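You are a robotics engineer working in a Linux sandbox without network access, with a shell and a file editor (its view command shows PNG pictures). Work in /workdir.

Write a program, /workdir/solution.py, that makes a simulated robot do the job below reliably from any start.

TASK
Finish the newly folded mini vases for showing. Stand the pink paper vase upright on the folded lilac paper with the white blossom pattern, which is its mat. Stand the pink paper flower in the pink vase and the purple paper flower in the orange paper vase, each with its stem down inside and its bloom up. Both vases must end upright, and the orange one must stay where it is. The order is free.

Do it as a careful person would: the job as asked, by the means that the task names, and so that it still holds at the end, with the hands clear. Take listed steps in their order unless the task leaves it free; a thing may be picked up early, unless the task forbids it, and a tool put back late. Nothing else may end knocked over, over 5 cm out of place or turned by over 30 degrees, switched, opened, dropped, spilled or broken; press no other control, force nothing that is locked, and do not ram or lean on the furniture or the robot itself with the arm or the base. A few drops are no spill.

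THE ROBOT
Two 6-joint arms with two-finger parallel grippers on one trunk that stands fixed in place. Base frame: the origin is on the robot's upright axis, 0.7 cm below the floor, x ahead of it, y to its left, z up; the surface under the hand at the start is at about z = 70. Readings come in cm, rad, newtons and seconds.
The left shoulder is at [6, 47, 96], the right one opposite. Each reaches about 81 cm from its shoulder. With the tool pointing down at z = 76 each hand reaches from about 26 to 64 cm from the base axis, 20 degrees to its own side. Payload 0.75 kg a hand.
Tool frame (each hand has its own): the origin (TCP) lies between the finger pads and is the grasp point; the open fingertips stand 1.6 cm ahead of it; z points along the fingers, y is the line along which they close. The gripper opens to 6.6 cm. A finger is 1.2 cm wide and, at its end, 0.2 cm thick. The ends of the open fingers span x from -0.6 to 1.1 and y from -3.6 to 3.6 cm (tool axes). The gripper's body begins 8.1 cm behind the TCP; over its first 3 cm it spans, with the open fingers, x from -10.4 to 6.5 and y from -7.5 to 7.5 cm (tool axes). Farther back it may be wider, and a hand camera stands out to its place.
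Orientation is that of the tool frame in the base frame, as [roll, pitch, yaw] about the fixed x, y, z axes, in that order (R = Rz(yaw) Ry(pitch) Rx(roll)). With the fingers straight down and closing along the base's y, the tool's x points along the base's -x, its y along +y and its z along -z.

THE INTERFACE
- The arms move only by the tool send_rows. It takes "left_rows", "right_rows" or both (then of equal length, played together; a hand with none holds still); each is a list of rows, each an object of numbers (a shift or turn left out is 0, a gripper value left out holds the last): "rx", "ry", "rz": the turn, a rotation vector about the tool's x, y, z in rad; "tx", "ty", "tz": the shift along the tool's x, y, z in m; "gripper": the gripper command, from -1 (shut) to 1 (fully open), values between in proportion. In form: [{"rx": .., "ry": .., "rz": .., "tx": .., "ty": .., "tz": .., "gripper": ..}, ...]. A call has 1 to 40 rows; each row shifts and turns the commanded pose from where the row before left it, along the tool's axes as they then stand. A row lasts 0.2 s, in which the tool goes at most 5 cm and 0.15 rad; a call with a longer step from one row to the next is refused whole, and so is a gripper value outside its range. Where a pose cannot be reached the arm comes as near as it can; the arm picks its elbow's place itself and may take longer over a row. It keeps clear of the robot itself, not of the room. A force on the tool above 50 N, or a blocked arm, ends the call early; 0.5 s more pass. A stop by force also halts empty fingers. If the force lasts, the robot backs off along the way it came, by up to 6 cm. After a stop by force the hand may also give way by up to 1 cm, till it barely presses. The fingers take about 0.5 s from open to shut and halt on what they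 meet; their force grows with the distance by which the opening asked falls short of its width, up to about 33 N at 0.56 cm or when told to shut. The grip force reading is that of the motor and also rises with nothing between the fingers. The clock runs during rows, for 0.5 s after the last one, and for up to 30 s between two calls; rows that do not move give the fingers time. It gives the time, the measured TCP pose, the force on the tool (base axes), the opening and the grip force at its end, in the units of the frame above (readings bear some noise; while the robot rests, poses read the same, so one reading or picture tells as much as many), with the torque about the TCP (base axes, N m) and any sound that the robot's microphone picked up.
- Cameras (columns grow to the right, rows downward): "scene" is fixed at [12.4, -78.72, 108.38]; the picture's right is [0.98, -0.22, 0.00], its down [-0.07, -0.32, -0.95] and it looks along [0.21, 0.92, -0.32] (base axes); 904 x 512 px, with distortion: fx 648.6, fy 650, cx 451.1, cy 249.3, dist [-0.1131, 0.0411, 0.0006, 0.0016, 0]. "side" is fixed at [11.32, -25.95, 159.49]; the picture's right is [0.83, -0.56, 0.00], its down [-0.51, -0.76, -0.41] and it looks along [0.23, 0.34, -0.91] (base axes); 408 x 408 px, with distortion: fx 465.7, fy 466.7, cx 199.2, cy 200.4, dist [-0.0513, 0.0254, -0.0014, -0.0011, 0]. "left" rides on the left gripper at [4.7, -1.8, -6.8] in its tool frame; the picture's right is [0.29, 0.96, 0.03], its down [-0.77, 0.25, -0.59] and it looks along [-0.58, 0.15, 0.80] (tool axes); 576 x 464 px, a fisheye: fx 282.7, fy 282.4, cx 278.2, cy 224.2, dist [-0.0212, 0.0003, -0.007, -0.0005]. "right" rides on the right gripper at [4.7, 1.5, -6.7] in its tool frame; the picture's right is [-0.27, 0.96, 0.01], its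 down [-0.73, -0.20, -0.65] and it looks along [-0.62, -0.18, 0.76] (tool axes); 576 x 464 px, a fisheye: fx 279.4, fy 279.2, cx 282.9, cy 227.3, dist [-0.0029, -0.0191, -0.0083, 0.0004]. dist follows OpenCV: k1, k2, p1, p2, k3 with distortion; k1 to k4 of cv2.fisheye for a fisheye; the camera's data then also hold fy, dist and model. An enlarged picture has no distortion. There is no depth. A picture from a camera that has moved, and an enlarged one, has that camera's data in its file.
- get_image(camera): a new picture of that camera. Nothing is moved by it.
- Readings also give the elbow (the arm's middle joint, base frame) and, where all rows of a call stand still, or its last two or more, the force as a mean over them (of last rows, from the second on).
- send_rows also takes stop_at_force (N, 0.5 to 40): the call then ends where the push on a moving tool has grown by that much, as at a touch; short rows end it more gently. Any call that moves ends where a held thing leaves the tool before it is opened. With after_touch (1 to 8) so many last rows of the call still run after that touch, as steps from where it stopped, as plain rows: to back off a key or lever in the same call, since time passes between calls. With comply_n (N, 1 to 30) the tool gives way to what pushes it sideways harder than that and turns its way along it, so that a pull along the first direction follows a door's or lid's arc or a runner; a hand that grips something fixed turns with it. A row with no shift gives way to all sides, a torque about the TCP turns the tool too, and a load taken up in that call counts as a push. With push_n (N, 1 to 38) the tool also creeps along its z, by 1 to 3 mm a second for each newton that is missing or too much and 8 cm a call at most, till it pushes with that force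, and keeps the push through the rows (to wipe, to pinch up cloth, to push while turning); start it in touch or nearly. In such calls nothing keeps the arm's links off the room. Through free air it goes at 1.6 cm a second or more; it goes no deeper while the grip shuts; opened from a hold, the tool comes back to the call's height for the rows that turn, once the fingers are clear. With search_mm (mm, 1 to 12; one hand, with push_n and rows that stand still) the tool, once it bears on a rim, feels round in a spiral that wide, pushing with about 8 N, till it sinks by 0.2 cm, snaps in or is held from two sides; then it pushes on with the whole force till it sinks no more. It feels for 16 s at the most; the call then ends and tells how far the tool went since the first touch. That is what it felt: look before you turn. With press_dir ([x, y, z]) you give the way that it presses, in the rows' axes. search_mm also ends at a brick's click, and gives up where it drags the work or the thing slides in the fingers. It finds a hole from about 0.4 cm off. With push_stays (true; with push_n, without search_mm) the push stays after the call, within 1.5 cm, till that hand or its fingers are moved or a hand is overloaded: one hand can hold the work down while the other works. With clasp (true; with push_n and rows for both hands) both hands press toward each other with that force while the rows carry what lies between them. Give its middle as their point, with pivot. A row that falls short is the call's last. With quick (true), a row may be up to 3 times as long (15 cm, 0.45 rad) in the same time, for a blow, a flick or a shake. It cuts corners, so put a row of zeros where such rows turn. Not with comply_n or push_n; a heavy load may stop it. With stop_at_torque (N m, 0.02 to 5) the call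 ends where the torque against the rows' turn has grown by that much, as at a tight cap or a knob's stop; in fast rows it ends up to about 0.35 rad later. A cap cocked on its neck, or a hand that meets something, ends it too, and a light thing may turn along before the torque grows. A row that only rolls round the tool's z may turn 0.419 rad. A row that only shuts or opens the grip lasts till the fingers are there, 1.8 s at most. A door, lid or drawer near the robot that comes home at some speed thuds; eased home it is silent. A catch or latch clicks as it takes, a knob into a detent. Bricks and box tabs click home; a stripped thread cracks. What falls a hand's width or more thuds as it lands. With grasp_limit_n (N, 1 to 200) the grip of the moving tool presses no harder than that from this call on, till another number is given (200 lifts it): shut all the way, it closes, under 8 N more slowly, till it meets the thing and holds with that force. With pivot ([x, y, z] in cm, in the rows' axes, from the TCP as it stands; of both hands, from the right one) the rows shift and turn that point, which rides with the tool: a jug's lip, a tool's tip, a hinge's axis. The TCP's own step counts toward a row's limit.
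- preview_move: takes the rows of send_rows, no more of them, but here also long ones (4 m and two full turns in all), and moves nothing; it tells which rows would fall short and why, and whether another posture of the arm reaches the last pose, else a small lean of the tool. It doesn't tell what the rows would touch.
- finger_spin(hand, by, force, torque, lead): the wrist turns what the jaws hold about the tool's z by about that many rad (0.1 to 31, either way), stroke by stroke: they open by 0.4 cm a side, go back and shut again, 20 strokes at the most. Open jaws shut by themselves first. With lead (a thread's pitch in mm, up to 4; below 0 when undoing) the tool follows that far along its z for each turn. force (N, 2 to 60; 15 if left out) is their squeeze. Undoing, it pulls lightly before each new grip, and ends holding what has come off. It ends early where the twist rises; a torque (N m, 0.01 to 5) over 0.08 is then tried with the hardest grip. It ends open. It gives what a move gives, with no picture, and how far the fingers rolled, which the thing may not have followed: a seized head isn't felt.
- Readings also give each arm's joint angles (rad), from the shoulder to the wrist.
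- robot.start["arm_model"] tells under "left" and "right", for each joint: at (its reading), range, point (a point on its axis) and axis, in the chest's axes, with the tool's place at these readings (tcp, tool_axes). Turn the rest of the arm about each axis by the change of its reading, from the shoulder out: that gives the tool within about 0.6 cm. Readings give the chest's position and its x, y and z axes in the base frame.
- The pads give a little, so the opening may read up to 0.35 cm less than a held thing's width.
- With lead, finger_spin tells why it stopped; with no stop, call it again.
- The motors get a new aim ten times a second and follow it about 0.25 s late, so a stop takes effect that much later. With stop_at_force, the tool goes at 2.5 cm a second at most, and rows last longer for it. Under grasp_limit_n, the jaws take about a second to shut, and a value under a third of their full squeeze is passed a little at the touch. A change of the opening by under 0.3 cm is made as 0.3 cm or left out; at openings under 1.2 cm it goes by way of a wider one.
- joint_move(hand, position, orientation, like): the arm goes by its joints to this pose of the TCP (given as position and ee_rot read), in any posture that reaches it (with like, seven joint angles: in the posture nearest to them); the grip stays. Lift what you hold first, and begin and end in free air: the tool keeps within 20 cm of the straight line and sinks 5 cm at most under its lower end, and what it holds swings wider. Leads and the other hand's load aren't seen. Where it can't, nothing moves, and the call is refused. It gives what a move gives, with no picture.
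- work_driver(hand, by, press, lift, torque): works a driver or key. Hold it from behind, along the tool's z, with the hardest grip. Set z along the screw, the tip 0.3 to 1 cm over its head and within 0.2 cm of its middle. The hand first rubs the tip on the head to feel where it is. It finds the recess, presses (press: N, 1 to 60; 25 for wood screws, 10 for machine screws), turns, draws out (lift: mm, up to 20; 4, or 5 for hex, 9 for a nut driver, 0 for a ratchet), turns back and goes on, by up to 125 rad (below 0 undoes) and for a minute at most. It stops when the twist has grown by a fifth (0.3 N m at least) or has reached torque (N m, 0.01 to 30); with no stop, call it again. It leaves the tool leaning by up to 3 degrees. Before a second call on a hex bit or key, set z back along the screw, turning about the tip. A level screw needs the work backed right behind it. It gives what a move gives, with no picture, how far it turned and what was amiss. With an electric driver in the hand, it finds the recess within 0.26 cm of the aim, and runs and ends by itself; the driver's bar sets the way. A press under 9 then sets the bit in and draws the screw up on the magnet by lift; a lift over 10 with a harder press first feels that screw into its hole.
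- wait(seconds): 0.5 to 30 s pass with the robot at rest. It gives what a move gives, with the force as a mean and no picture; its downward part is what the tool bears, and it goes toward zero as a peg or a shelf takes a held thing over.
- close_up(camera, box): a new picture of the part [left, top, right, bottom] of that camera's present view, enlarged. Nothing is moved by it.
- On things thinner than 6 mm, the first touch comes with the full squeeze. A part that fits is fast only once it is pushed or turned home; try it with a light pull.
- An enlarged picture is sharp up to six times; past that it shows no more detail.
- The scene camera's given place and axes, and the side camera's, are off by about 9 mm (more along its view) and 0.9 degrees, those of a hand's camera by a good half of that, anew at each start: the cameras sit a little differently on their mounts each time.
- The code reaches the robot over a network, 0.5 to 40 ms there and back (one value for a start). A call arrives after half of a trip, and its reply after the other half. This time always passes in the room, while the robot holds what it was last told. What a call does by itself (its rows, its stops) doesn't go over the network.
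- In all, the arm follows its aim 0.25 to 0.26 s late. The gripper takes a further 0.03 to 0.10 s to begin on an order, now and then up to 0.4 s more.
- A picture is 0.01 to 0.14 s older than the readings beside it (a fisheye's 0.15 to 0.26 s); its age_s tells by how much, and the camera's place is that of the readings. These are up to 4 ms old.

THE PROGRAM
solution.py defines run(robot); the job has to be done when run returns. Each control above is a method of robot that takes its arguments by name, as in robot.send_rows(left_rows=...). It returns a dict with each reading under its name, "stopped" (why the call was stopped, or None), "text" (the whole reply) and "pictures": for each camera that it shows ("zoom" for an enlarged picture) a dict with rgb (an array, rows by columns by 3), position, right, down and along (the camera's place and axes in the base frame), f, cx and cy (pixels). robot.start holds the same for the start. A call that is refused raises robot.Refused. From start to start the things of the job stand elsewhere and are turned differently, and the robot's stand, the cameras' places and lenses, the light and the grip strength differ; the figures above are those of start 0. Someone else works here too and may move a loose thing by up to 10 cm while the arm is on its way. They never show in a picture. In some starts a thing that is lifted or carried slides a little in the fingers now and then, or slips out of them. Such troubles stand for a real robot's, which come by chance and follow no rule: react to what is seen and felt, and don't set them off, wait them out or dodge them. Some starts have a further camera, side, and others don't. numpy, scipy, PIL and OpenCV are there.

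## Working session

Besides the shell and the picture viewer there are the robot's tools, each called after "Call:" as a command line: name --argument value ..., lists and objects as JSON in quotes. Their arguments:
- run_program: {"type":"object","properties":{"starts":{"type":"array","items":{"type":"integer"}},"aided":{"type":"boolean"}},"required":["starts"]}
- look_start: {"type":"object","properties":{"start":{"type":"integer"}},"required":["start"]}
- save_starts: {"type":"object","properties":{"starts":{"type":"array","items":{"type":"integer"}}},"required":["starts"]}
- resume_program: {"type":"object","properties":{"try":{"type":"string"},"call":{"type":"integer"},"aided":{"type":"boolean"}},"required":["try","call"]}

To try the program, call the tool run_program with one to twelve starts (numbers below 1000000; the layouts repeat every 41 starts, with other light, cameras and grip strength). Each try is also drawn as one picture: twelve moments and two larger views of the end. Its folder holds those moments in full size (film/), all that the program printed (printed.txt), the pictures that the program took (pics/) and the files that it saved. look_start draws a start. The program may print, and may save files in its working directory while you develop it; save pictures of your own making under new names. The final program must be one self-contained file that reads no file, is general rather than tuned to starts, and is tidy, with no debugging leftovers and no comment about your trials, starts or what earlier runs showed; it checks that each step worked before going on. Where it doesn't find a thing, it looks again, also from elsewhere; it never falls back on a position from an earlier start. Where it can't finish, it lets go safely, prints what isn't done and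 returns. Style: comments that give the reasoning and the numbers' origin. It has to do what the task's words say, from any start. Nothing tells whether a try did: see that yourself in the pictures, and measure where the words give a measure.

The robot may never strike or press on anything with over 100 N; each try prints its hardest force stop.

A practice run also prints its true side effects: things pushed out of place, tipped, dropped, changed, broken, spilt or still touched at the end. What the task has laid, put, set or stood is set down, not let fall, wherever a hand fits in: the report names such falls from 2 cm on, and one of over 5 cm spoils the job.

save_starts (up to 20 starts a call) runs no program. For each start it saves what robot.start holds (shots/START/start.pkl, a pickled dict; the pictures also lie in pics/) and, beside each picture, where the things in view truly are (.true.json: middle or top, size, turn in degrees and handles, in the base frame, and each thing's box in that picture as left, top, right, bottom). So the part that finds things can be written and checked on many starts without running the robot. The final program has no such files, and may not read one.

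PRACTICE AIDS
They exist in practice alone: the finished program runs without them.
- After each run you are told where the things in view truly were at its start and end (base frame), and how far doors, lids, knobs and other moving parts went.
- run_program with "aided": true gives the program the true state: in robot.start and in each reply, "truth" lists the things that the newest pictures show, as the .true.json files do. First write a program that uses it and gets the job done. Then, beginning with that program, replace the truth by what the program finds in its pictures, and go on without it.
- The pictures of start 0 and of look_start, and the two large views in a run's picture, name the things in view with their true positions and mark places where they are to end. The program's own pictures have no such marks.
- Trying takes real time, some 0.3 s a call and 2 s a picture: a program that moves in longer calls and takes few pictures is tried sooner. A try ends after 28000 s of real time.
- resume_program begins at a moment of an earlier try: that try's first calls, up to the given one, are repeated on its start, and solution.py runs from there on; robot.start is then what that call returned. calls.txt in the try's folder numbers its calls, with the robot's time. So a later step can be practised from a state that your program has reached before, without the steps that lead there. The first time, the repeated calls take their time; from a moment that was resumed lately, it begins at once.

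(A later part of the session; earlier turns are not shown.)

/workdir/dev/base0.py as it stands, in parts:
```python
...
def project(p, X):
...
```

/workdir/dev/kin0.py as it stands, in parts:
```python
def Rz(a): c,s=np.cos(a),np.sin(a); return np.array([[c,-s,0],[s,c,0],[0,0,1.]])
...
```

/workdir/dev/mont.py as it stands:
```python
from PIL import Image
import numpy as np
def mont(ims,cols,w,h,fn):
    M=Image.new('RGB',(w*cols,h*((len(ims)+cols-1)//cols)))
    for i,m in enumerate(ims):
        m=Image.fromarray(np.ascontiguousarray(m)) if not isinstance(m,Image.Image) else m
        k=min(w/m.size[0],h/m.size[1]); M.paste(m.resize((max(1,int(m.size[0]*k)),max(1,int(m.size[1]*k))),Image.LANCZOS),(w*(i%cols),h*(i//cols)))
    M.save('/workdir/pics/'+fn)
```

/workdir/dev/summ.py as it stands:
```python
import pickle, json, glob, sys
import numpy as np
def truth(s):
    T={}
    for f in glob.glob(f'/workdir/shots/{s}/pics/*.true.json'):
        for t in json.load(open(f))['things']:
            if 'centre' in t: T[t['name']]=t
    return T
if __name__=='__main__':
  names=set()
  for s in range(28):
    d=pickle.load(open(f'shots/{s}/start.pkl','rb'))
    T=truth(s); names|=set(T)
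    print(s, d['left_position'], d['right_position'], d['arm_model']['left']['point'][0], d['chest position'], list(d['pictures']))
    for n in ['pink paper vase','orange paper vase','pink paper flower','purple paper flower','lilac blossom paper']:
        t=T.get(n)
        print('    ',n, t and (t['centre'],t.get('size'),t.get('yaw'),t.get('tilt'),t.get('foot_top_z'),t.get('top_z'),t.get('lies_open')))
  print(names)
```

View /workdir/pics/a.png

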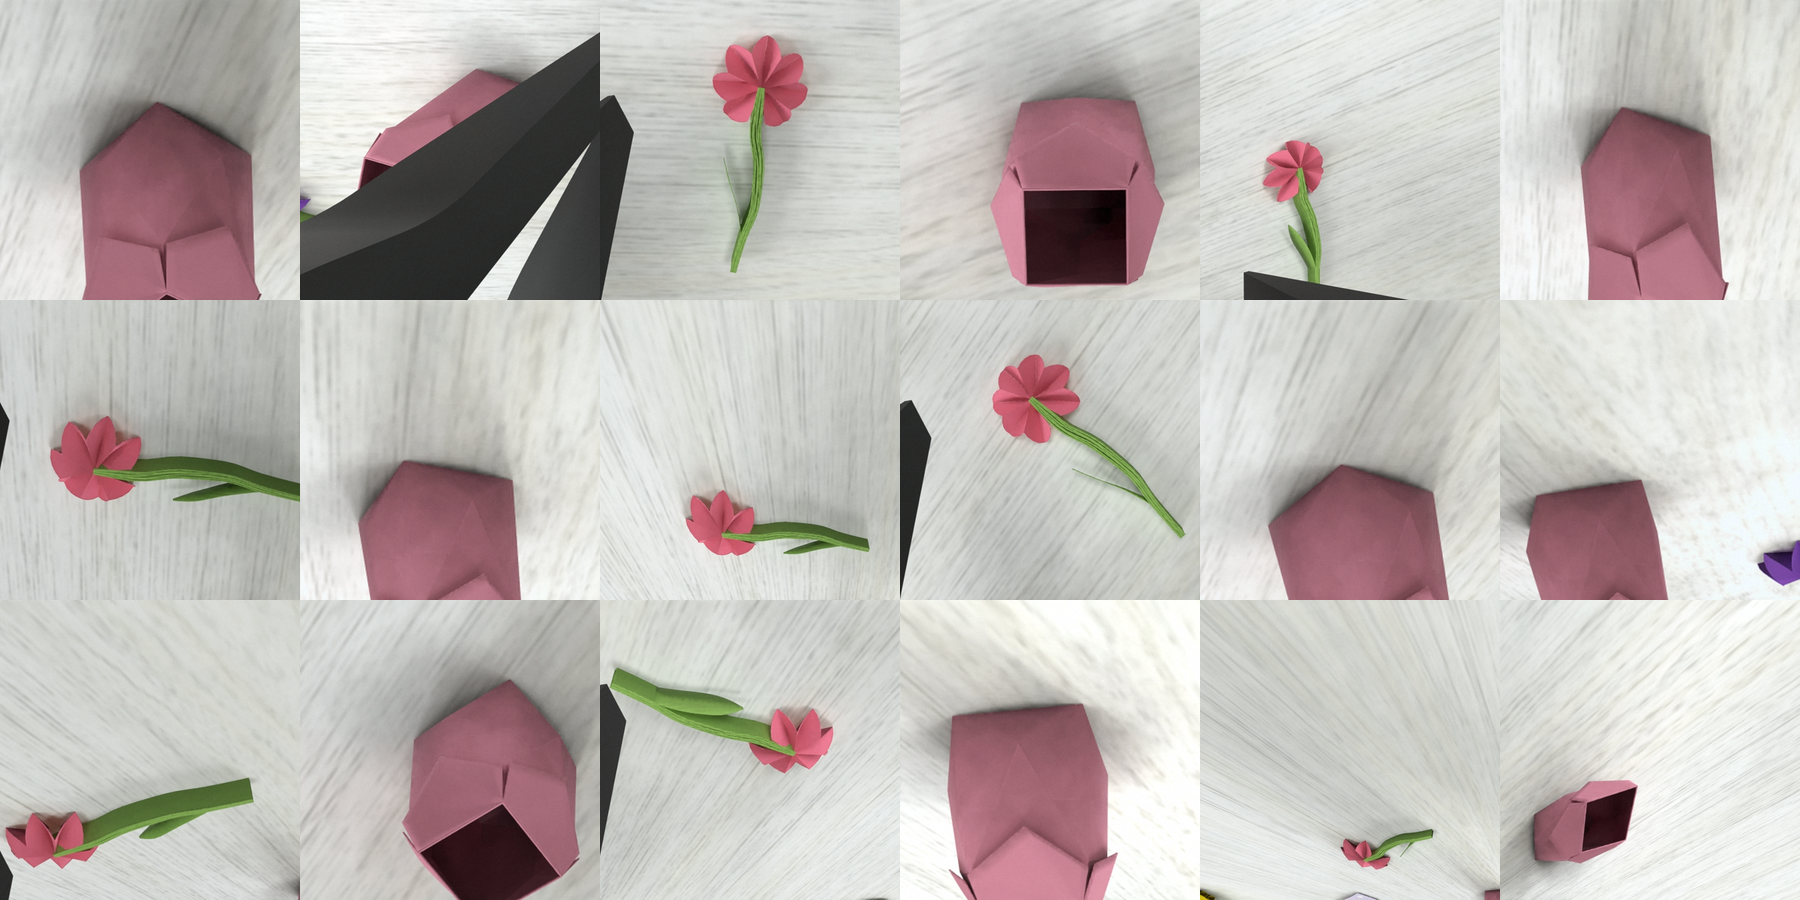

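View /workdir/pics/b.png

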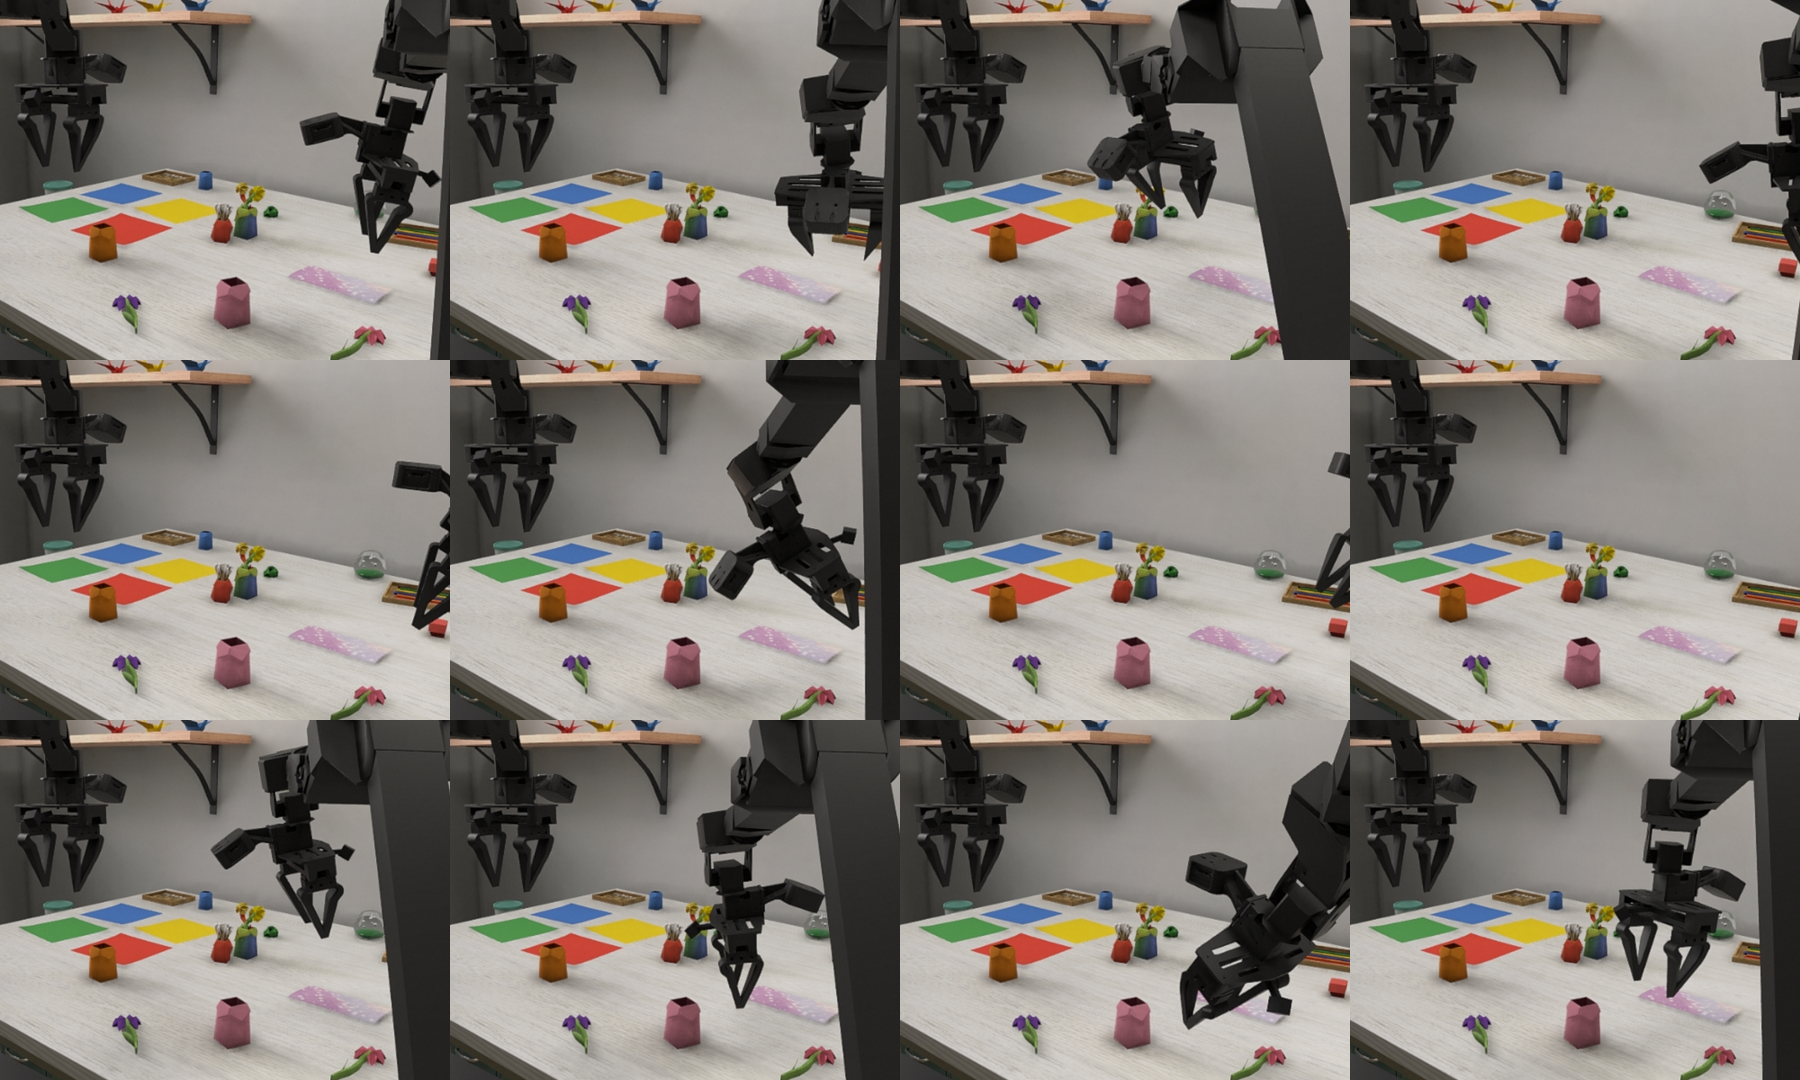

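```bash
cd /workdir/dev; cat > col.py <<'E'
import pickle, json, glob, cv2, numpy as np, os
from collections import defaultdict
def white(rgb):
    a=rgb[::3,::3].reshape(-1,3).astype(np.float32); mx,mn=a.max(1),a.min(1)
    ok=(mx-mn<.33*mx)&(mx<250)&(mx>50)
    ok&=mx>=np.percentile(mx[ok],60)
    return np.median(a[ok],0)
S=defaultdict(list); tilts=set()
for s in sorted(map(int,os.listdir('../shots'))):
    d=pickle.load(open(f'../shots/{s}/start.pkl','rb'))
    for c in ('scene','side','left','right'):
        rgb=d['pictures'][c]['rgb']; w=white(rgb); S['white'].append([w[0]/w[1],w[2]/w[1],w[1]])
        hsv=cv2.cvtColor((rgb/w).astype(np.float32),cv2.COLOR_RGB2HSV)
        for t in json.load(open(f'../shots/{s}/pics/000_{c}.true.json'))['things']:
            if 'box' not in t or c in('left','right'): continue
            n=t['name']
            if 'flower' in n: tilts.add((n,t['tilt']))
            if not any(k in n for k in('vase','flower','lilac','red','pink','yellow')): continue
            l,tp,r,b=t['box']; P=hsv[max(tp,0):b,max(l,0):r].reshape(-1,3)
            P=P[(P[:,1]>(.1 if 'lilac' in n else .28))&(P[:,2]>.25)]
            g=(P[:,0]>55)&(P[:,0]<170)
            if 'flower' in n and g.sum()>15: S['stem'].append(np.median(P[g],0))
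            if 'yellow' not in n: P=P[~g]
            P[:,0]=(P[:,0]+180)%360-180
            if len(P)>60: S[n].append(np.median(P,0))
np.set_printoptions(precision=2,suppress=True,linewidth=200)
for n,v in S.items():
    v=np.array(v); print(n,len(v),*[np.percentile(v[:,i],[0,5,50,95,100]) for i in range(3)])
print(tilts)
for s in range(0,41,3):
    d=pickle.load(open(f'../shots/{s}/start.pkl','rb'))
    from scipy.spatial.transform import Rotation as Rot
    o=[]
    for h in('left','right'):
        R=Rot.from_euler('xyz',d[h+'_ee_rot']).as_matrix(); p=d['pictures'][h]
        o+=[R.T@(p['position']-d[h+'_position']),R.T@p['along'],p['f'],p['rgb'].shape[:2]]
    print(s,*o,d['pictures']['scene']['rgb'].shape[:2],d['pictures']['scene']['position'],d['pictures']['side']['position'])
E
python3 col.py
```

```text
white 180 [0.86 0.91 1.01 1.1  1.18] [0.83 0.9  0.98 1.08 1.11] [127.   167.95 210.   238.05 243.  ]
pink paper vase 90 [-32.09 -27.53 -18.84 -10.34  -7.26] [0.31 0.32 0.37 0.41 0.44] [0.57 0.66 0.8  1.06 1.32]
lilac blossom paper 90 [-77.04 -67.41 -58.98 -48.77 -43.02] [0.12 0.14 0.17 0.18 0.19] [0.77 0.85 0.98 1.15 1.3 ]
stem 139 [ 62.39  74.13  83.71  90.1  115.67] [0.3  0.31 0.42 0.52 0.59] [0.37 0.4  0.55 0.78 0.94]
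purple paper flower 90 [-98.62 -97.07 -92.99 -83.28  28.3 ] [0.35 0.46 0.51 0.57 0.79] [0.45 0.5  0.62 0.88 1.03]
pink paper flower 89 [-26.32 -23.07 -15.86  -8.23  13.28] [0.36 0.41 0.46 0.52 0.59] [0.57 0.62 0.78 0.99 1.08]
orange paper vase 78 [19.35 21.83 26.7  32.44 34.1 ] [0.66 0.68 0.79 0.9  0.93] [0.62 0.67 0.78 1.08 1.22]
yellow paper cube figure 12 [49.87 50.39 53.18 57.79 58.3 ] [0.78 0.79 0.92 0.96 0.98] [0.64 0.69 0.9  1.24 1.27]
red paper cube figure 13 [-0.72  0.81  3.7   9.59 11.63] [0.48 0.51 0.57 0.67 0.68] [0.65 0.69 1.08 1.24 1.27]
red pencil 4 [19.48 19.61 21.91 28.52 29.42] [0.4  0.4  0.46 0.52 0.52] [0.65 0.66 0.7  0.74 0.74]
pink felt pen cap 3 [-27.5  -27.01 -22.58 -21.21 -21.06] [0.54 0.54 0.57 0.58 0.59] [0.86 0.88 0.98 1.02 1.03]
pink felt pen 1 [-27.58 -27.58 -27.58 -27.58 -27.58] [0.61 0.61 0.61 0.61 0.61] [0.9 0.9 0.9 0.9 0.9]
red origami paper 8 [-6.7  -6.69  2.12  8.69  9.44] [0.62 0.63 0.67 0.75 0.76] [0.88 0.88 1.11 1.19 1.19]
yellow paper flower 4 [47.49 47.78 51.69 55.69 56.  ] [0.51 0.52 0.6  0.65 0.66] [0.67 0.67 0.72 0.77 0.77]
red paper vase 2 [5.38 5.39 5.51 5.64 5.65] [0.49 0.5  0.6  0.7  0.71] [0.59 0.6  0.63 0.65 0.66]
beige paper flower 2 [41.73 41.89 43.36 44.82 44.99] [0.58 0.58 0.58 0.59 0.59] [0.76 0.76 0.78 0.81 0.81]
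{('beige paper flower', 3), ('pink paper flower', 0), ('purple paper flower', 0), ('yellow paper flower', 0)}
0 [ 4.74 -1.87 -6.81] [-0.58  0.15  0.8 ] 282.7 (464, 576) [ 4.6   1.49 -6.74] [-0.62 -0.18  0.76] 279.4 (464, 576) (512, 904) [ 12.4  -78.72 108.38] [ 11.32 -25.95 159.49]
3 [ 5.25 -1.78 -6.38] [-0.51  0.19  0.84] 267.9 (464, 576) [ 4.95  1.92 -6.57] [-0.54 -0.16  0.83] 286.6 (464, 576) (512, 904) [ 35.07  67.54 126.14] [ 68.47  14.95 171.67]
6 [ 5.27 -1.25 -6.51] [-0.6   0.22  0.77] 282.1 (464, 576) [ 5.09  0.72 -6.42] [-0.62 -0.12  0.78] 272.8 (464, 576) (512, 904) [ 59.35 -77.12 118.39] [ 40.06 -17.5  172.16]
9 [ 5.32 -1.43 -6.93] [-0.63  0.14  0.77] 273.3 (464, 576) [ 4.4   1.41 -6.46] [-0.52 -0.16  0.84] 295.6 (464, 576) (512, 904) [ 42.82 -81.66  98.94] [ 28.01 -28.82 163.36]
12 [ 4.78 -1.01 -6.57] [-0.6   0.09  0.8 ] 276.4 (464, 576) [ 5.16  0.96 -6.65] [-0.61 -0.23  0.76] 272.3 (464, 576) (512, 904) [ 46.32  79.2  106.71] [ 22.62  35.49 200.27]
15 [ 4.81 -0.84 -6.41] [-0.57  0.13  0.81] 269.1 (464, 576) [ 5.28  1.74 -6.56] [-0.58 -0.16  0.8 ] 269.1 (464, 576) (512, 904) [ 93.69  40.15 122.91] [ 54.59 -10.94 184.67]
18 [ 4.75 -0.67 -6.54] [-0.53  0.19  0.83] 276.6 (464, 576) [ 4.53  1.27 -6.56] [-0.59 -0.21  0.78] 271.7 (464, 576) (512, 904) [ 77.88  64.43 111.46] [ 32.51  25.31 170.51]
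21 [ 5.03 -1.26 -6.53] [-0.56  0.14  0.82] 288.0 (464, 576) [ 4.97  1.08 -6.49] [-0.59 -0.21  0.78] 273.4 (464, 576) (512, 904) [ 39.78  83.1  105.95] [ 21.11  11.03 167.77]
24 [ 4.72 -1.09 -6.12] [-0.57  0.21  0.79] 276.4 (464, 576) [ 5.17  1.9  -6.67] [-0.59 -0.12  0.8 ] 279.1 (464, 576) (512, 904) [ 78.2   63.67 114.11] [ 62.91  33.12 200.73]
27 [ 5.17 -1.78 -6.49] [-0.56  0.18  0.81] 269.4 (464, 576) [ 4.96  0.59 -6.44] [-0.56 -0.18  0.81] 278.2 (464, 576) (512, 904) [28.57 70.81 99.01] [ 27.48   1.4  166.06]
30 [ 5.16 -0.92 -6.48] [-0.62  0.22  0.76] 282.1 (464, 576) [ 5.27  1.7  -6.63] [-0.57 -0.22  0.79] 285.5 (464, 576) (512, 904) [ 62.83 -38.6  127.79] [ 71.62  26.97 172.12]
33 [ 5.35 -1.29 -6.88] [-0.56  0.22  0.8 ] 280.8 (464, 576) [ 4.99  1.85 -6.65] [-0.64 -0.15  0.76] 287.7 (464, 576) (512, 904) [ 11.65 -64.89 105.47] [ 10.32   0.17 161.97]
36 [ 4.95 -1.6  -6.62] [-0.57  0.09  0.82] 282.4 (464, 576) [ 5.61  1.56 -6.94] [-0.55 -0.15  0.82] 279.0 (464, 576) (512, 904) [ 67.28  58.96 107.49] [ 13.99  11.65 160.44]
39 [ 5.42 -1.67 -6.59] [-0.62  0.19  0.76] 265.7 (464, 576) [ 4.85  1.78 -6.42] [-0.59 -0.13  0.79] 272.3 (464, 576) (512, 904) [  6.93 -76.95 128.33] [ 38.51 -10.78 174.85]
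```

```bash
cd /workdir/dev; cat > rect.py <<'E'
from base0 import *
from mont import *
from summ import truth
exec(open('kin0.py').read())
ims=[]
def rect(z,t,zz,shift=(0,0)):
    s=t['size'][0]/10; R=Rz(np.radians(t['yaw'])); o=np.array(t['centre']); o[2]=t['foot_top_z'][0]
    X,Y=np.meshgrid(np.arange(-6.5,6.5,1/60),np.arange(3,-3,-1/60))
    P=np.stack([X+shift[0],Y+shift[1],X*0+zz],-1).reshape(-1,3)*s@R.T+o
    u=project(z,P).reshape(X.shape+(2,)).astype(np.float32)
    im=cv2.remap(z['rgb'],u[...,0],u[...,1],cv2.INTER_CUBIC)
    im[::60,::4]=0; im[::4,30::60]=0
    return im
for st in (0,2):
    L=pickle.load(open(f'../runs/005_start{st}/log.pkl','rb')); T=truth(st)
    for n,c,z in L['fixed']:
        if 'flower' in n and c=='side': ims.append(rect(z,T[n],1.0))
zs=[z for v in L['views'] for n,z in v[2] if 'pink' in n]
ims.append(rect(zs[2],T['pink paper flower'],1.0)); ims.append(rect(zs[9],T['pink paper flower'],1.0))
mont(ims,2,780,360,'a.png')
ims=[]
for st in (2,9):
    L=pickle.load(open(f'../runs/005_start{st}/log.pkl','rb'))
    ims+=[z['rgb'][:,196:708] for n,c,z in L['fixed'] if c=='scene' and 'lilac' not in n]
mont(ims,4,420,420,'b.png')
E
python3 rect.py
```

```text
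(no output)
```

View /workdir/pics/a.png

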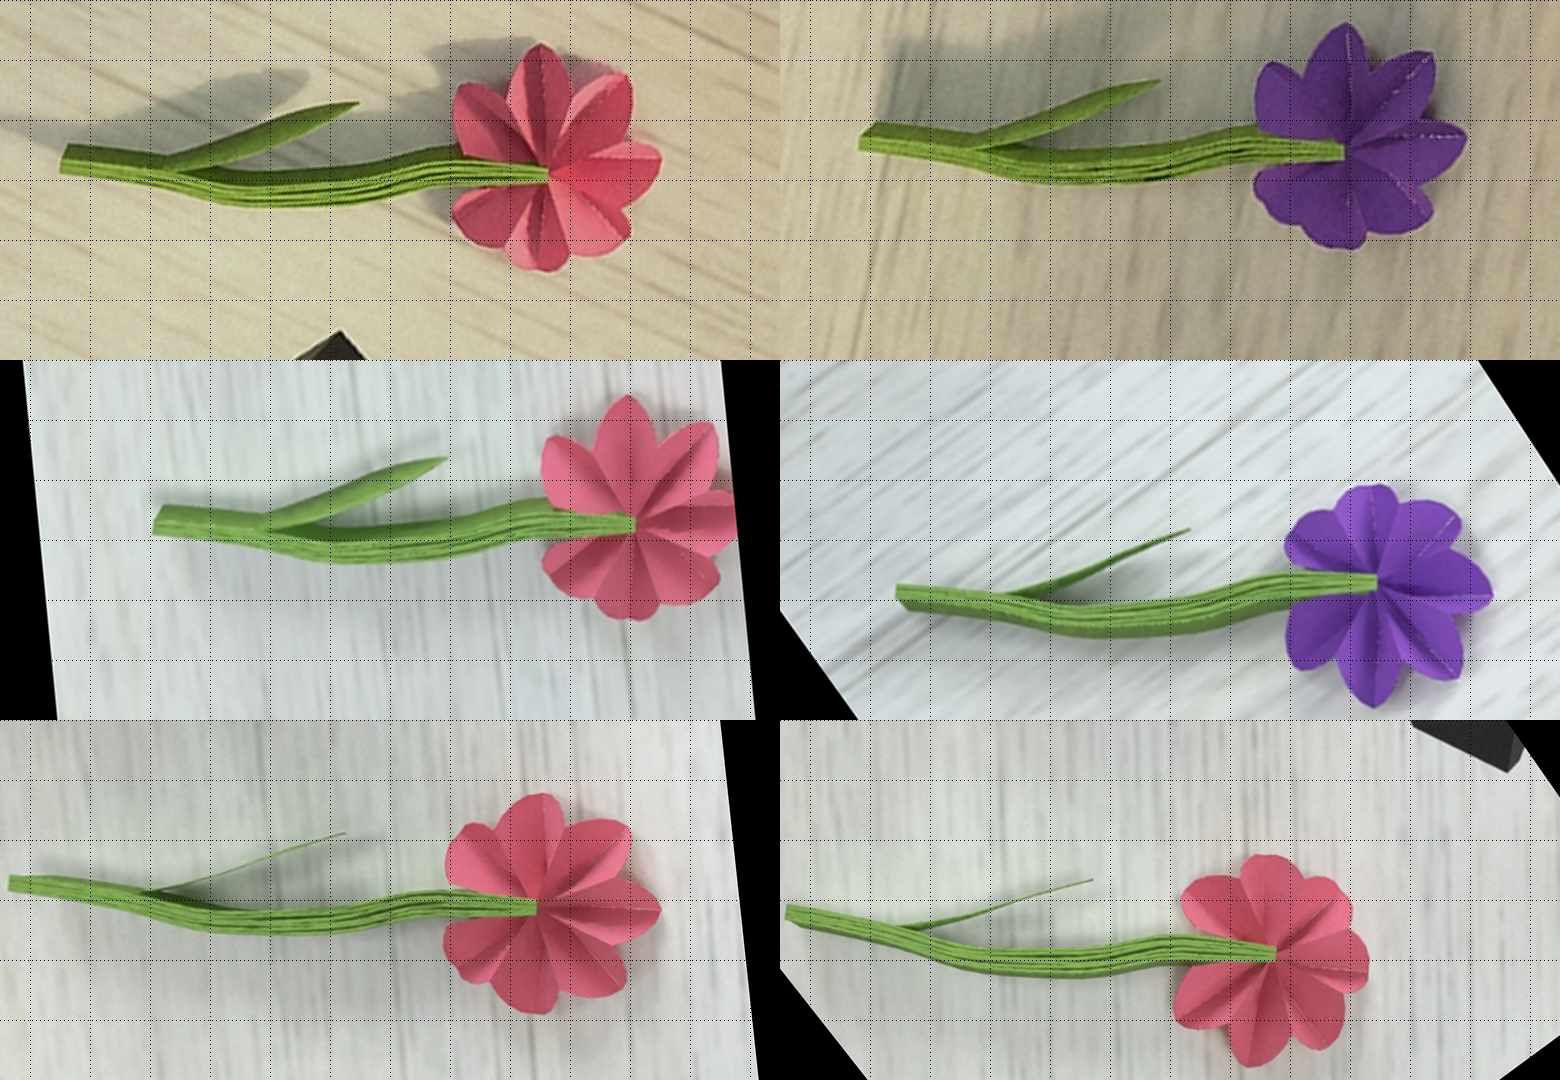

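View /workdir/pics/b.png

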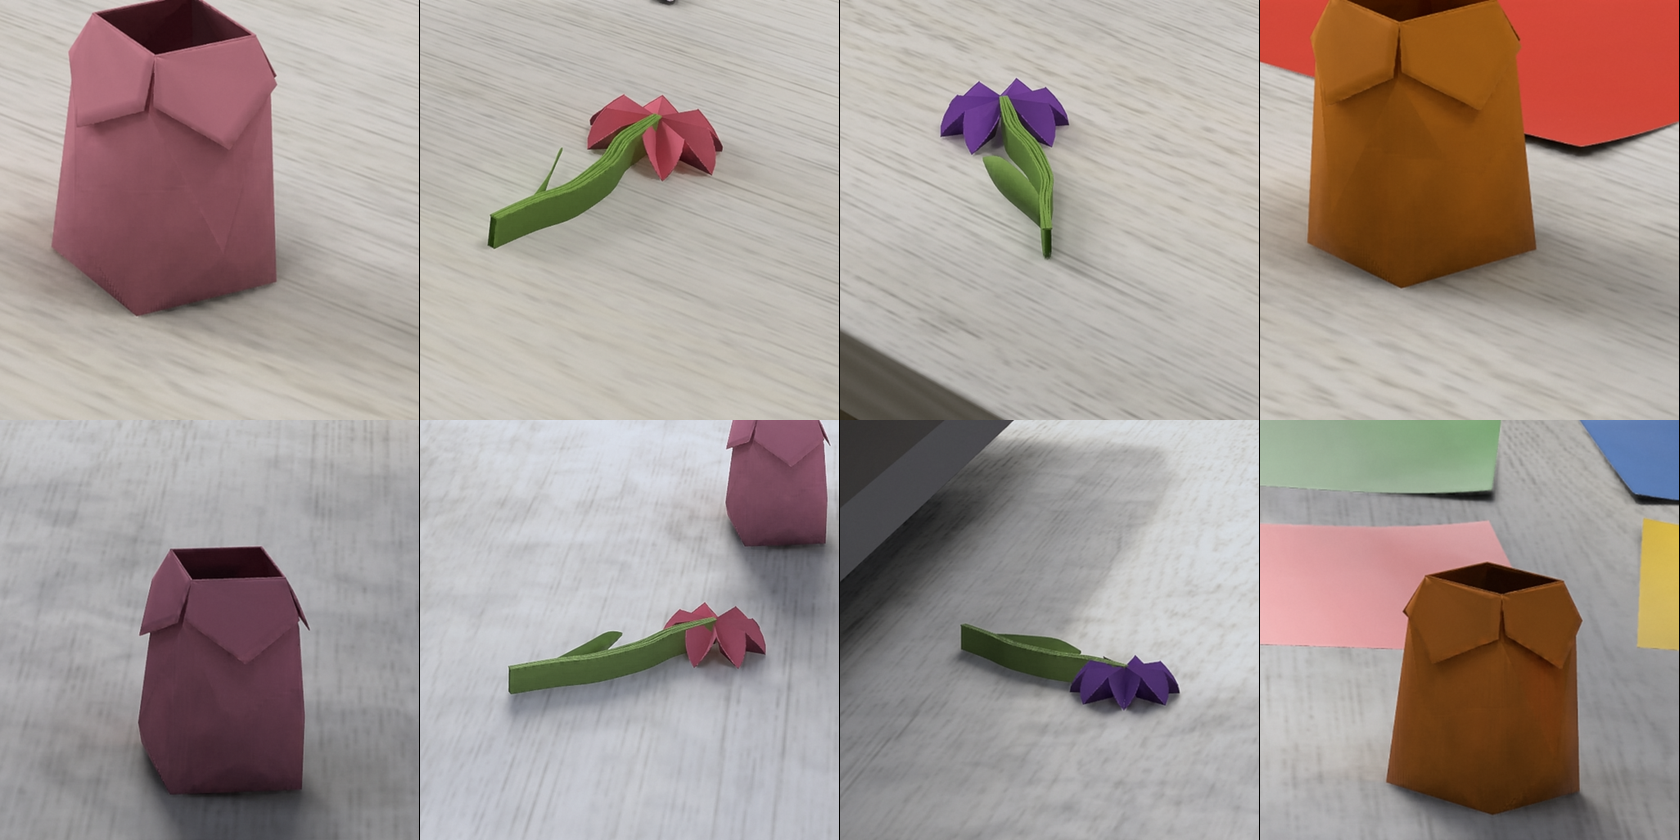

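```bash
cd /workdir/dev; cat > eng0.py <<'E'
import numpy as np, cv2, pickle
from scipy.spatial.transform import Rotation as Rot
def Rz(a): c,s=np.cos(a),np.sin(a); return np.array([[c,-s,0],[s,c,0],[0,0,1.]])
def expm(v): return Rot.from_rotvec(v).as_matrix()
def logm(R): return Rot.from_matrix(R).as_rotvec()
def ramp(x,a,b): return np.clip((x-a)/(b-a),0,1)
COL={'pink':(-22,22,.22),'purple':(-95,22,.27),'orange':(27,15,.45),'green':(85,30,.24)}
class Frame:
    def __init__(s,p,R,sig): s.p=np.array(p,float); s.R=np.array(R); s.p0=s.p.copy(); s.R0=s.R.copy(); s.sig=np.array(sig,float)
    def err(s): return np.r_[s.p-s.p0,logm(s.R@s.R0.T)]
    def step(s,d): s.p=s.p+d[:3]; s.R=expm(d[3:])@s.R
def axes(p):
    u,_,v=np.linalg.svd(np.c_[p['right'],p['down'],p['along']]); return u@v
class View:
    def __init__(s,pic,frame):
        s.pic=pic; s.frame=frame; s.mp=frame.R0.T@(pic['position']-frame.p0); s.mR=frame.R0.T@axes(pic); s.c={}
        rgb=cv2.GaussianBlur(pic['rgb'].astype(np.float32),(0,0),.8)
        a=rgb[::4,::4].reshape(-1,3); mx,mn=a.max(1),a.min(1); ok=(mx-mn<.3*mx)&(mx<250)&(mx>50)
        ok&=mx>=np.percentile(mx[ok],50); w=np.median(a[ok],0)
        s.H,s.S,s.V=cv2.split(cv2.cvtColor(rgb/w,cv2.COLOR_RGB2HSV))
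    def mask(s,n):
        if n not in s.c:
            hue=lambda h,w: ramp(np.abs((s.H-h+180)%360-180),w+4,w-4)
            if n=='dark': m=ramp(s.V,.5,.35)*ramp(s.S,.4,.3)
            elif n=='hole': m=ramp(s.V,.55,.2)*ramp(s.S,.15,.3)
            else: h,w,sat=COL[n]; m=hue(h,w)*ramp(s.S,sat-.08,sat+.08)
            s.c[n]=m.astype(np.float32)
        return s.c[n]
    def pos(s): return s.frame.p+s.frame.R@s.mp
    def proj(s,X):
        Y=(X-s.pos())@(s.frame.R@s.mR); p=s.pic
        return Y[...,:2]/np.maximum(Y[...,2:],.1)*p['f']+[p['cx'],p['cy']]
def outline(v,X,parts,ppc):
    uv=v.proj(X); h,w=v.V.shape; cover=np.zeros((h,w),np.uint8); I=[];J=[];C=[]
    for idx,c in parts:
        k=idx[cv2.convexHull(uv[idx].astype(np.float32),returnPoints=False)[:,0]]
        if c!='hole': cv2.fillConvexPoly(cover,np.round(uv[k]*8).astype(np.int32),1,shift=3)
        I+=list(k);J+=list(np.roll(k,-1));C+=[c]*len(k)
    I,J,C=map(np.array,(I,J,C)); d=uv[J]-uv[I]; L=np.linalg.norm(d,axis=1)+1e-9
    n=np.clip(np.round(L/(.15*ppc)),0,60).astype(int); e=np.repeat(np.arange(len(I)),n)
    t=(np.arange(len(e))-np.repeat(np.cumsum(n)-n,n)+.5)/n[e]
    N=(d[:,::-1]*[1,-1]/L[:,None])[e]; u=uv[I[e]]+t[:,None]*d[e]; o=np.round(u+2*N).astype(int)
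    ok=(o[:,0]>3)&(o[:,1]>3)&(o[:,0]<w-4)&(o[:,1]<h-4); ok[ok]=(cover[o[ok,1],o[ok,0]]==0)|(C[e][ok]=='hole')
    return I[e][ok],J[e][ok],t[ok],u[ok],N[ok],C[e][ok]
def coarse(v,X,parts,col,ppc,rng):
    k=min(1,6/ppc); uv=v.proj(X)*k; r=int(rng*ppc*k)+1; h,w=v.V.shape; sz=(int(w*k),int(h*k)); tot=0
    for c in {c for _,c in parts}-{'hole'}:
        T=np.zeros((sz[1]+2*r,sz[0]+2*r),np.float32)
        for idx,cc in parts:
            if cc==c: cv2.fillConvexPoly(T,cv2.convexHull(np.round((uv[idx]+r)*8).astype(np.int32)),1,shift=3)
        T=1.6*T-.6*cv2.dilate(T,np.ones((7,7)))
        M=cv2.resize(v.mask(col if c=='own' else c),sz,interpolation=cv2.INTER_AREA)
        tot=tot+cv2.matchTemplate(T,M-.3,cv2.TM_CCORR)
    y,x=np.unravel_index(tot.argmax(),tot.shape); return np.array([r-x,r-y])/k
def search(v,u,N,C,col,r):
    st=max(r/14,.7); g=np.arange(-17,18)*st
    P=(u[:,None]+g[None,:,None]*N[:,None]).astype(np.float32); F=np.zeros(P.shape[:2],np.float32)
    for c in set(C): F[C==c]=cv2.remap(v.mask(col if c=='own' else c),P[C==c],None,cv2.INTER_LINEAR,borderMode=cv2.BORDER_REPLICATE)
    D=cv2.remap(v.mask('dark'),P,None,cv2.INTER_LINEAR,borderMode=cv2.BORDER_REPLICATE)
    G=F[:,:-1]-F[:,1:]; gm=(g[:-1]+g[1:])/2
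    K=np.array([[.5,.9,1,.9,.5]],np.float32); S=cv2.filter2D(G,-1,K); M=cv2.filter2D(G*gm.astype(np.float32),-1,K)
    b=(S*np.exp(-.5*(gm/max(r,2))**2))[:,2:-3].argmax(1)+2; a=np.arange(len(b))
    off=M[a,b]/np.maximum(S[a,b],1e-3); return off,(S[a,b]>.45)&(D[a,b+3]<.5)
def match(v,o,V,parts,col,sc,rcm,shift=False):
    X=o.p+sc*V@o.R.T; c=X.mean(0); Rc=v.frame.R@v.mR; ppc=v.pic['f']/max((c-v.pos())@Rc[:,2],1)
    I,J,t,u,N,C=outline(v,X,parts,ppc)
    if len(I)<5: return None
    if shift: u=u+coarse(v,X,parts,col,ppc,shift)
    off,ok=search(v,u,N,C,col,rcm*ppc)
    return dict(v=v,o=o,I=I[ok],J=J[ok],t=t[ok],N=N[ok],y=(u+off[:,None]*N)[ok],ppc=ppc,n=len(I),C=C[ok])
def linearise(m,V,sc):
    v,o=m['v'],m['o']; L=V[m['I']]*(1-m['t'][:,None])+V[m['J']]*m['t'][:,None]; X=o.p+sc*L@o.R.T
    u=v.proj(X); r=((m['y']-u)*m['N']).sum(1)/m['ppc']
    g=np.stack([((v.proj(X+.01*e)-u)*m['N']).sum(1) for e in np.eye(3)],1)/.01/m['ppc']
    return r,g,np.c_[g,np.cross(X-o.p,g)],-np.c_[g,np.cross(X-v.frame.p,g)],((X-o.p)*g).sum(1)/sc
def draw(v,X,parts):
    im=v.pic['rgb'].copy(); c=X.mean(0); ppc=v.pic['f']/((c-v.pos())@(v.frame.R@v.mR)[:,2])
    for p in outline(v,X,parts,ppc)[3]: cv2.circle(im,tuple(np.round(p*8).astype(int)),12,(0,255,255),-1,cv2.LINE_AA,3)
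    uv=v.proj(X); lo=np.maximum(uv.min(0)-20,0).astype(int); hi=(uv.max(0)+20).astype(int)
    return im[lo[1]:hi[1],lo[0]:hi[0]]
E
cat > shape.py <<'E'
from eng0 import *
from summ import truth
from mont import mont
import sys
def four(P): return np.concatenate([np.array(P,float)@Rz(k*np.pi/2).T for k in range(4)])
def vase(a):
    m,h,b,b1,y1,z1,b2,y2,z2,ft,zt,fx,fy,zc,mi,bc=a
    body=four([[b,b,0],[bc,0,0],[b1,y1,z1],[b1,-y1,z1],[b2,y2,z2],[b2,-y2,z2],[m,m,h]])
    V=[body];parts=[(np.arange(len(body)),'own')];n=len(body)
    for k in range(4):
        V.append(np.array([[m,m,h],[m,-m,h],[fx,fy,zc],[fx,-fy,zc],[ft,0,zt]])@Rz(k*np.pi/2).T); parts.append((n+np.arange(5),'own')); n+=5
    V.append(four([[mi,mi,h]])); parts.append((n+np.arange(4),'hole'))
    return np.concatenate(V),parts
A0=np.array([1.1,5.33,1.6,1.8,.2,1.,1.72,.9,2.3,1.85,3.6,1.35,1.2,4.5,1.06,1.62])
SX=np.array([-5,-4,-3.2,-2.2,-1.2,-.2,.6,1.4,2.2,3.13])
def flower(a):
    y=a[:10]; w=np.interp(SX,[-5,-2.2,.6,3.13],a[10:14]); lo=np.interp(SX,[-5,-2.2,.6,3.13],a[14:18]); hi=np.interp(SX,[-5,-2.2,.6,3.13],a[18:22])
    x=SX.copy(); x[0]=a[22]
    V=[np.array([[x[i],y[i]+s*w[i],z] for i in range(10) for s in(-1,1) for z in(lo[i],hi[i])])]
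    parts=[(np.arange(8)+4*i,'green') for i in range(9)]
    x0,y0,x1,y1,z0,z1,w0,w1,w2=a[23:32]
    V.append(np.array([[x0+(x1-x0)*t,y0+(y1-y0)*t+d,z0+(z1-z0)*t+s*ww] for t,ww in((0,w0),(.4,w1),(.75,w2),(1,.02)) for s in(-1,1) for d in(-.015,.015)])); parts.append((40+np.arange(16),'green')); n=56
    cx,cy,cz,r0,pz,r1,h1,z1,r2,h2,z2,cb=a[32:]
    for k in range(-3,4):
        V.append(np.array([[0,0,cz],[0,0,cb],[r0,0,pz],[r1,h1,z1],[r1,-h1,z1],[r2,h2,z2],[r2,-h2,z2]])@Rz(k*np.pi/4).T+[cx,cy,0]); parts.append((n+np.arange(7),'own')); n+=7
    return np.concatenate(V),parts
B0=np.r_[[.12,.05,-.05,-.33,-.38,-.33,-.15,.02,.04,0],[.11,.17,.19,.13],[.1]*4,[1.]*4,-5,[-3.2,.1,-.05,1.1,.55,.7,.2,.4,.3],[3.13,0,1.,1.88,0.,1.7,.35,.5,1.2,.5,1.05,.3]]
def load(run,st):
    L=pickle.load(open(run+'/log.pkl','rb')); T=truth(st); O={}
    for n in('pink paper vase','orange paper vase','pink paper flower','purple paper flower'):
        if n not in T: continue
        t=T[n]; zt=np.mean([T[k]['foot_top_z'][0]*.5+.5*(T[k]['centre'][2]-T[k]['size'][2]/2) for k in('pink paper vase','pink paper flower')])
        O[n]=Frame(t['centre'][:2]+[zt],Rz(np.radians(t['yaw'])),[.03,.03,.02,.003,.003,.005])
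    sc=(T['pink paper flower']['size'][0]+T['pink paper vase']['size'][2]*.533)/(10+5.33*.533); obs=[]; cams={}
    for n,c,z in L['fixed']:
        if n in O: obs.append((View(z,cams.setdefault(c,Frame(z['position'],axes(z),[.8]*3+[.015]*3))),n))
    for i,(r,pic,zs,ex,tr) in enumerate(L['views']):
        f=Frame(r['right_position'],Rot.from_euler('xyz',r['right_ee_rot']).as_matrix(),[1.]*3+[.08]*3); f.r=r; cams[i]=f
        for n,z in zs:
            if n in O and (O[n].p-z['position'])@z['along']>.7*np.linalg.norm(O[n].p-z['position']): obs.append((View(z,f),n))
    return dict(O=O,sc=sc,sc0=sc,obs=obs,cams=cams)
if __name__=='__main__':
  D=[load(f'../runs/005_start{s}',s) for s in(0,2,9)]
  a,b=A0.copy(),B0.copy(); np.set_printoptions(precision=2,suppress=True,linewidth=200)
  for it,(rcm,sh) in enumerate([(.6,4),(.5,1.5),(.4,0),(.3,0),(.3,0),(.2,0),(.2,0),(.15,0),(.15,0),(.1,0),(.1,0),(.1,0),(.1,0),(.1,0),(.1,0)]):
    fr=[f for d in D for f in list(d['O'].values())+list(d['cams'].values())]; ns=len(a)+len(b); ix={id(f):ns+len(D)+6*i for i,f in enumerate(fr)}; n=ns+len(D)+6*len(fr)
    ms=[]
    for k,d in enumerate(D):
        for v,nm in d['obs']:
            V,parts=vase(a) if 'vase' in nm else flower(b)
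            m=match(v,d['O'][nm],V,parts,nm.split()[0],d['sc'],rcm,sh)
            if m and len(m['I'])>.4*m['n'] and len(m['I'])>25: ms.append((k,nm,m))
    for sub in range(3):
        H=np.zeros((n,n)); g=np.zeros(n); res={'vase':[],'flower':[]}
        sig=.2 if it>3 else 1e-4; H[:ns,:ns]+=np.eye(ns)/sig**2; g[:ns]-=np.r_[a-A0,b-B0]/sig**2
        for k,d in enumerate(D): H[ns+k,ns+k]+=1/.002**2; g[ns+k]-=(d['sc']-d['sc0'])/.002**2
        for f in fr: i=ix[id(f)]+np.arange(6); H[i,i]+=1/f.sig**2; g[i]-=f.err()/f.sig**2
        dV={'vase':np.array([(vase(a+1e-4*e)[0]-vase(a)[0])*1e4 for e in np.eye(len(a))]),'flower':np.array([(flower(b+1e-4*e)[0]-flower(b)[0])*1e4 for e in np.eye(len(b))])}
        for k,nm,m in ms:
            kind=nm.split()[-1]; V=(vase(a) if kind=='vase' else flower(b))[0]; sc=D[k]['sc']
            r,gg,Jo,Jc,Js=linearise(m,V,sc); dL=dV[kind][:,m['I']]*(1-m['t'][:,None])+dV[kind][:,m['J']]*m['t'][:,None]
            Ja=np.einsum('pni,ni->np',dL,gg@m['o'].R)*sc
            J=np.c_[Ja,Js,Jo,Jc]; i=np.r_[np.arange(len(a)) if kind=='vase' else len(a)+np.arange(len(b)),ns+k,ix[id(m['o'])]+np.arange(6),ix[id(m['v'].frame)]+np.arange(6)]
            c=rcm/3 if not sh or sub else 5
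            w=1/(1+(r/c)**2)/max(.05,rcm/2)**2; H[np.ix_(i,i)]+=J.T@(J*w[:,None]); g[i]+=J.T@(w*r); res[kind]+=list(np.abs(r))
        x=np.linalg.solve(H,g); a+=x[:len(a)]; b+=x[len(a):ns]
        for k,d in enumerate(D): d['sc']+=x[ns+k]
        for f in fr: f.step(x[ix[id(f)]:][:6])
    print(it,len(ms),{k:np.round(np.percentile(v,[50,90]),3).tolist() for k,v in res.items()})
  np.set_printoptions(precision=3); print(a);print(b);print([(d['sc'],d['sc0']) for d in D])
  Cv=np.linalg.inv(H)
  pickle.dump(dict(a=a,b=b,hands=[[(f.r,f.p0,f.R0,f.p,f.R,H[ix[id(f)]:,ix[id(f)]:][:6,:6]) for k,f in d['cams'].items() if isinstance(k,int)] for d in D]),open('shape.pkl','wb'))
  for d in D: print([(c,d['cams'][c].err()*[1,1,1,57,57,57]) for c in('scene','side')])
  ims=[]
  for k,nm,m in ms[::8][:18]:
    V,parts=vase(a) if 'vase' in nm else flower(b); ims.append(draw(m['v'],m['o'].p+D[k]['sc']*V@m['o'].R.T,parts))
  mont(ims,6,300,300,'a.png')
E
time python3 shape.py
```

```text
0 174 {'vase': [0.068, 0.253], 'flower': [0.043, 0.194]}
1 189 {'vase': [0.058, 0.228], 'flower': [0.038, 0.171]}
2 189 {'vase': [0.05, 0.226], 'flower': [0.036, 0.159]}
3 189 {'vase': [0.046, 0.215], 'flower': [0.034, 0.154]}
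4 189 {'vase': [0.015, 0.066], 'flower': [0.02, 0.093]}
5 189 {'vase': [0.009, 0.04], 'flower': [0.017, 0.085]}
6 189 {'vase': [0.009, 0.035], 'flower': [0.016, 0.085]}
7 189 {'vase': [0.007, 0.031], 'flower': [0.015, 0.085]}
8 189 {'vase': [0.007, 0.023], 'flower': [0.015, 0.086]}
9 189 {'vase': [0.006, 0.021], 'flower': [0.014, 0.084]}
10 189 {'vase': [0.006, 0.021], 'flower': [0.014, 0.085]}
11 189 {'vase': [0.006, 0.021], 'flower': [0.013, 0.086]}
12 189 {'vase': [0.006, 0.021], 'flower': [0.013, 0.086]}
13 189 {'vase': [0.006, 0.021], 'flower': [0.013, 0.085]}
14 189 {'vase': [0.006, 0.021], 'flower': [0.013, 0.086]}
[1.179 5.333 1.653 2.156 0.095 1.294 1.515 1.236 4.676 2.173 3.523 1.574 1.449 4.398 1.12  1.67 ]
[ 0.006 -0.098 -0.211 -0.444 -0.451 -0.384 -0.199  0.005  0.006  0.034  0.104  0.169  0.218  0.186  0.084  0.056  0.053  0.195  0.996  0.953  0.948  1.039 -4.982 -3.302 -0.115 -0.07   1.085  0.511
  0.662  0.448  0.425  0.387  3.015  0.002  1.148  1.946 -0.017  1.821  0.354  0.335  1.355  0.673  0.901 -0.08 ]
[(np.float64(0.9113558206142576), 0.9079121462764653), (np.float64(1.167549786563671), 1.1685015602501072), (np.float64(0.949507213187462), 0.9515150429604178)]
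[('scene', array([ 0.513,  1.054, -0.797, -0.248, -0.436, -0.512])), ('side', array([-0.476, -0.418, -0.173,  0.397, -0.297,  0.572]))]
[('scene', array([ 0.09 ,  0.264, -0.258, -1.129,  0.337, -0.534])), ('side', array([ 0.223,  0.28 ,  0.216, -0.23 ,  0.639, -0.586]))]
[('scene', array([-0.34 , -0.258,  0.016,  0.703, -0.335,  0.162])), ('side', array([ 0.221,  0.289,  0.645,  0.046, -0.268,  0.34 ]))]
real	0m20.244s
user	0m17.030s
sys	0m2.563s
```

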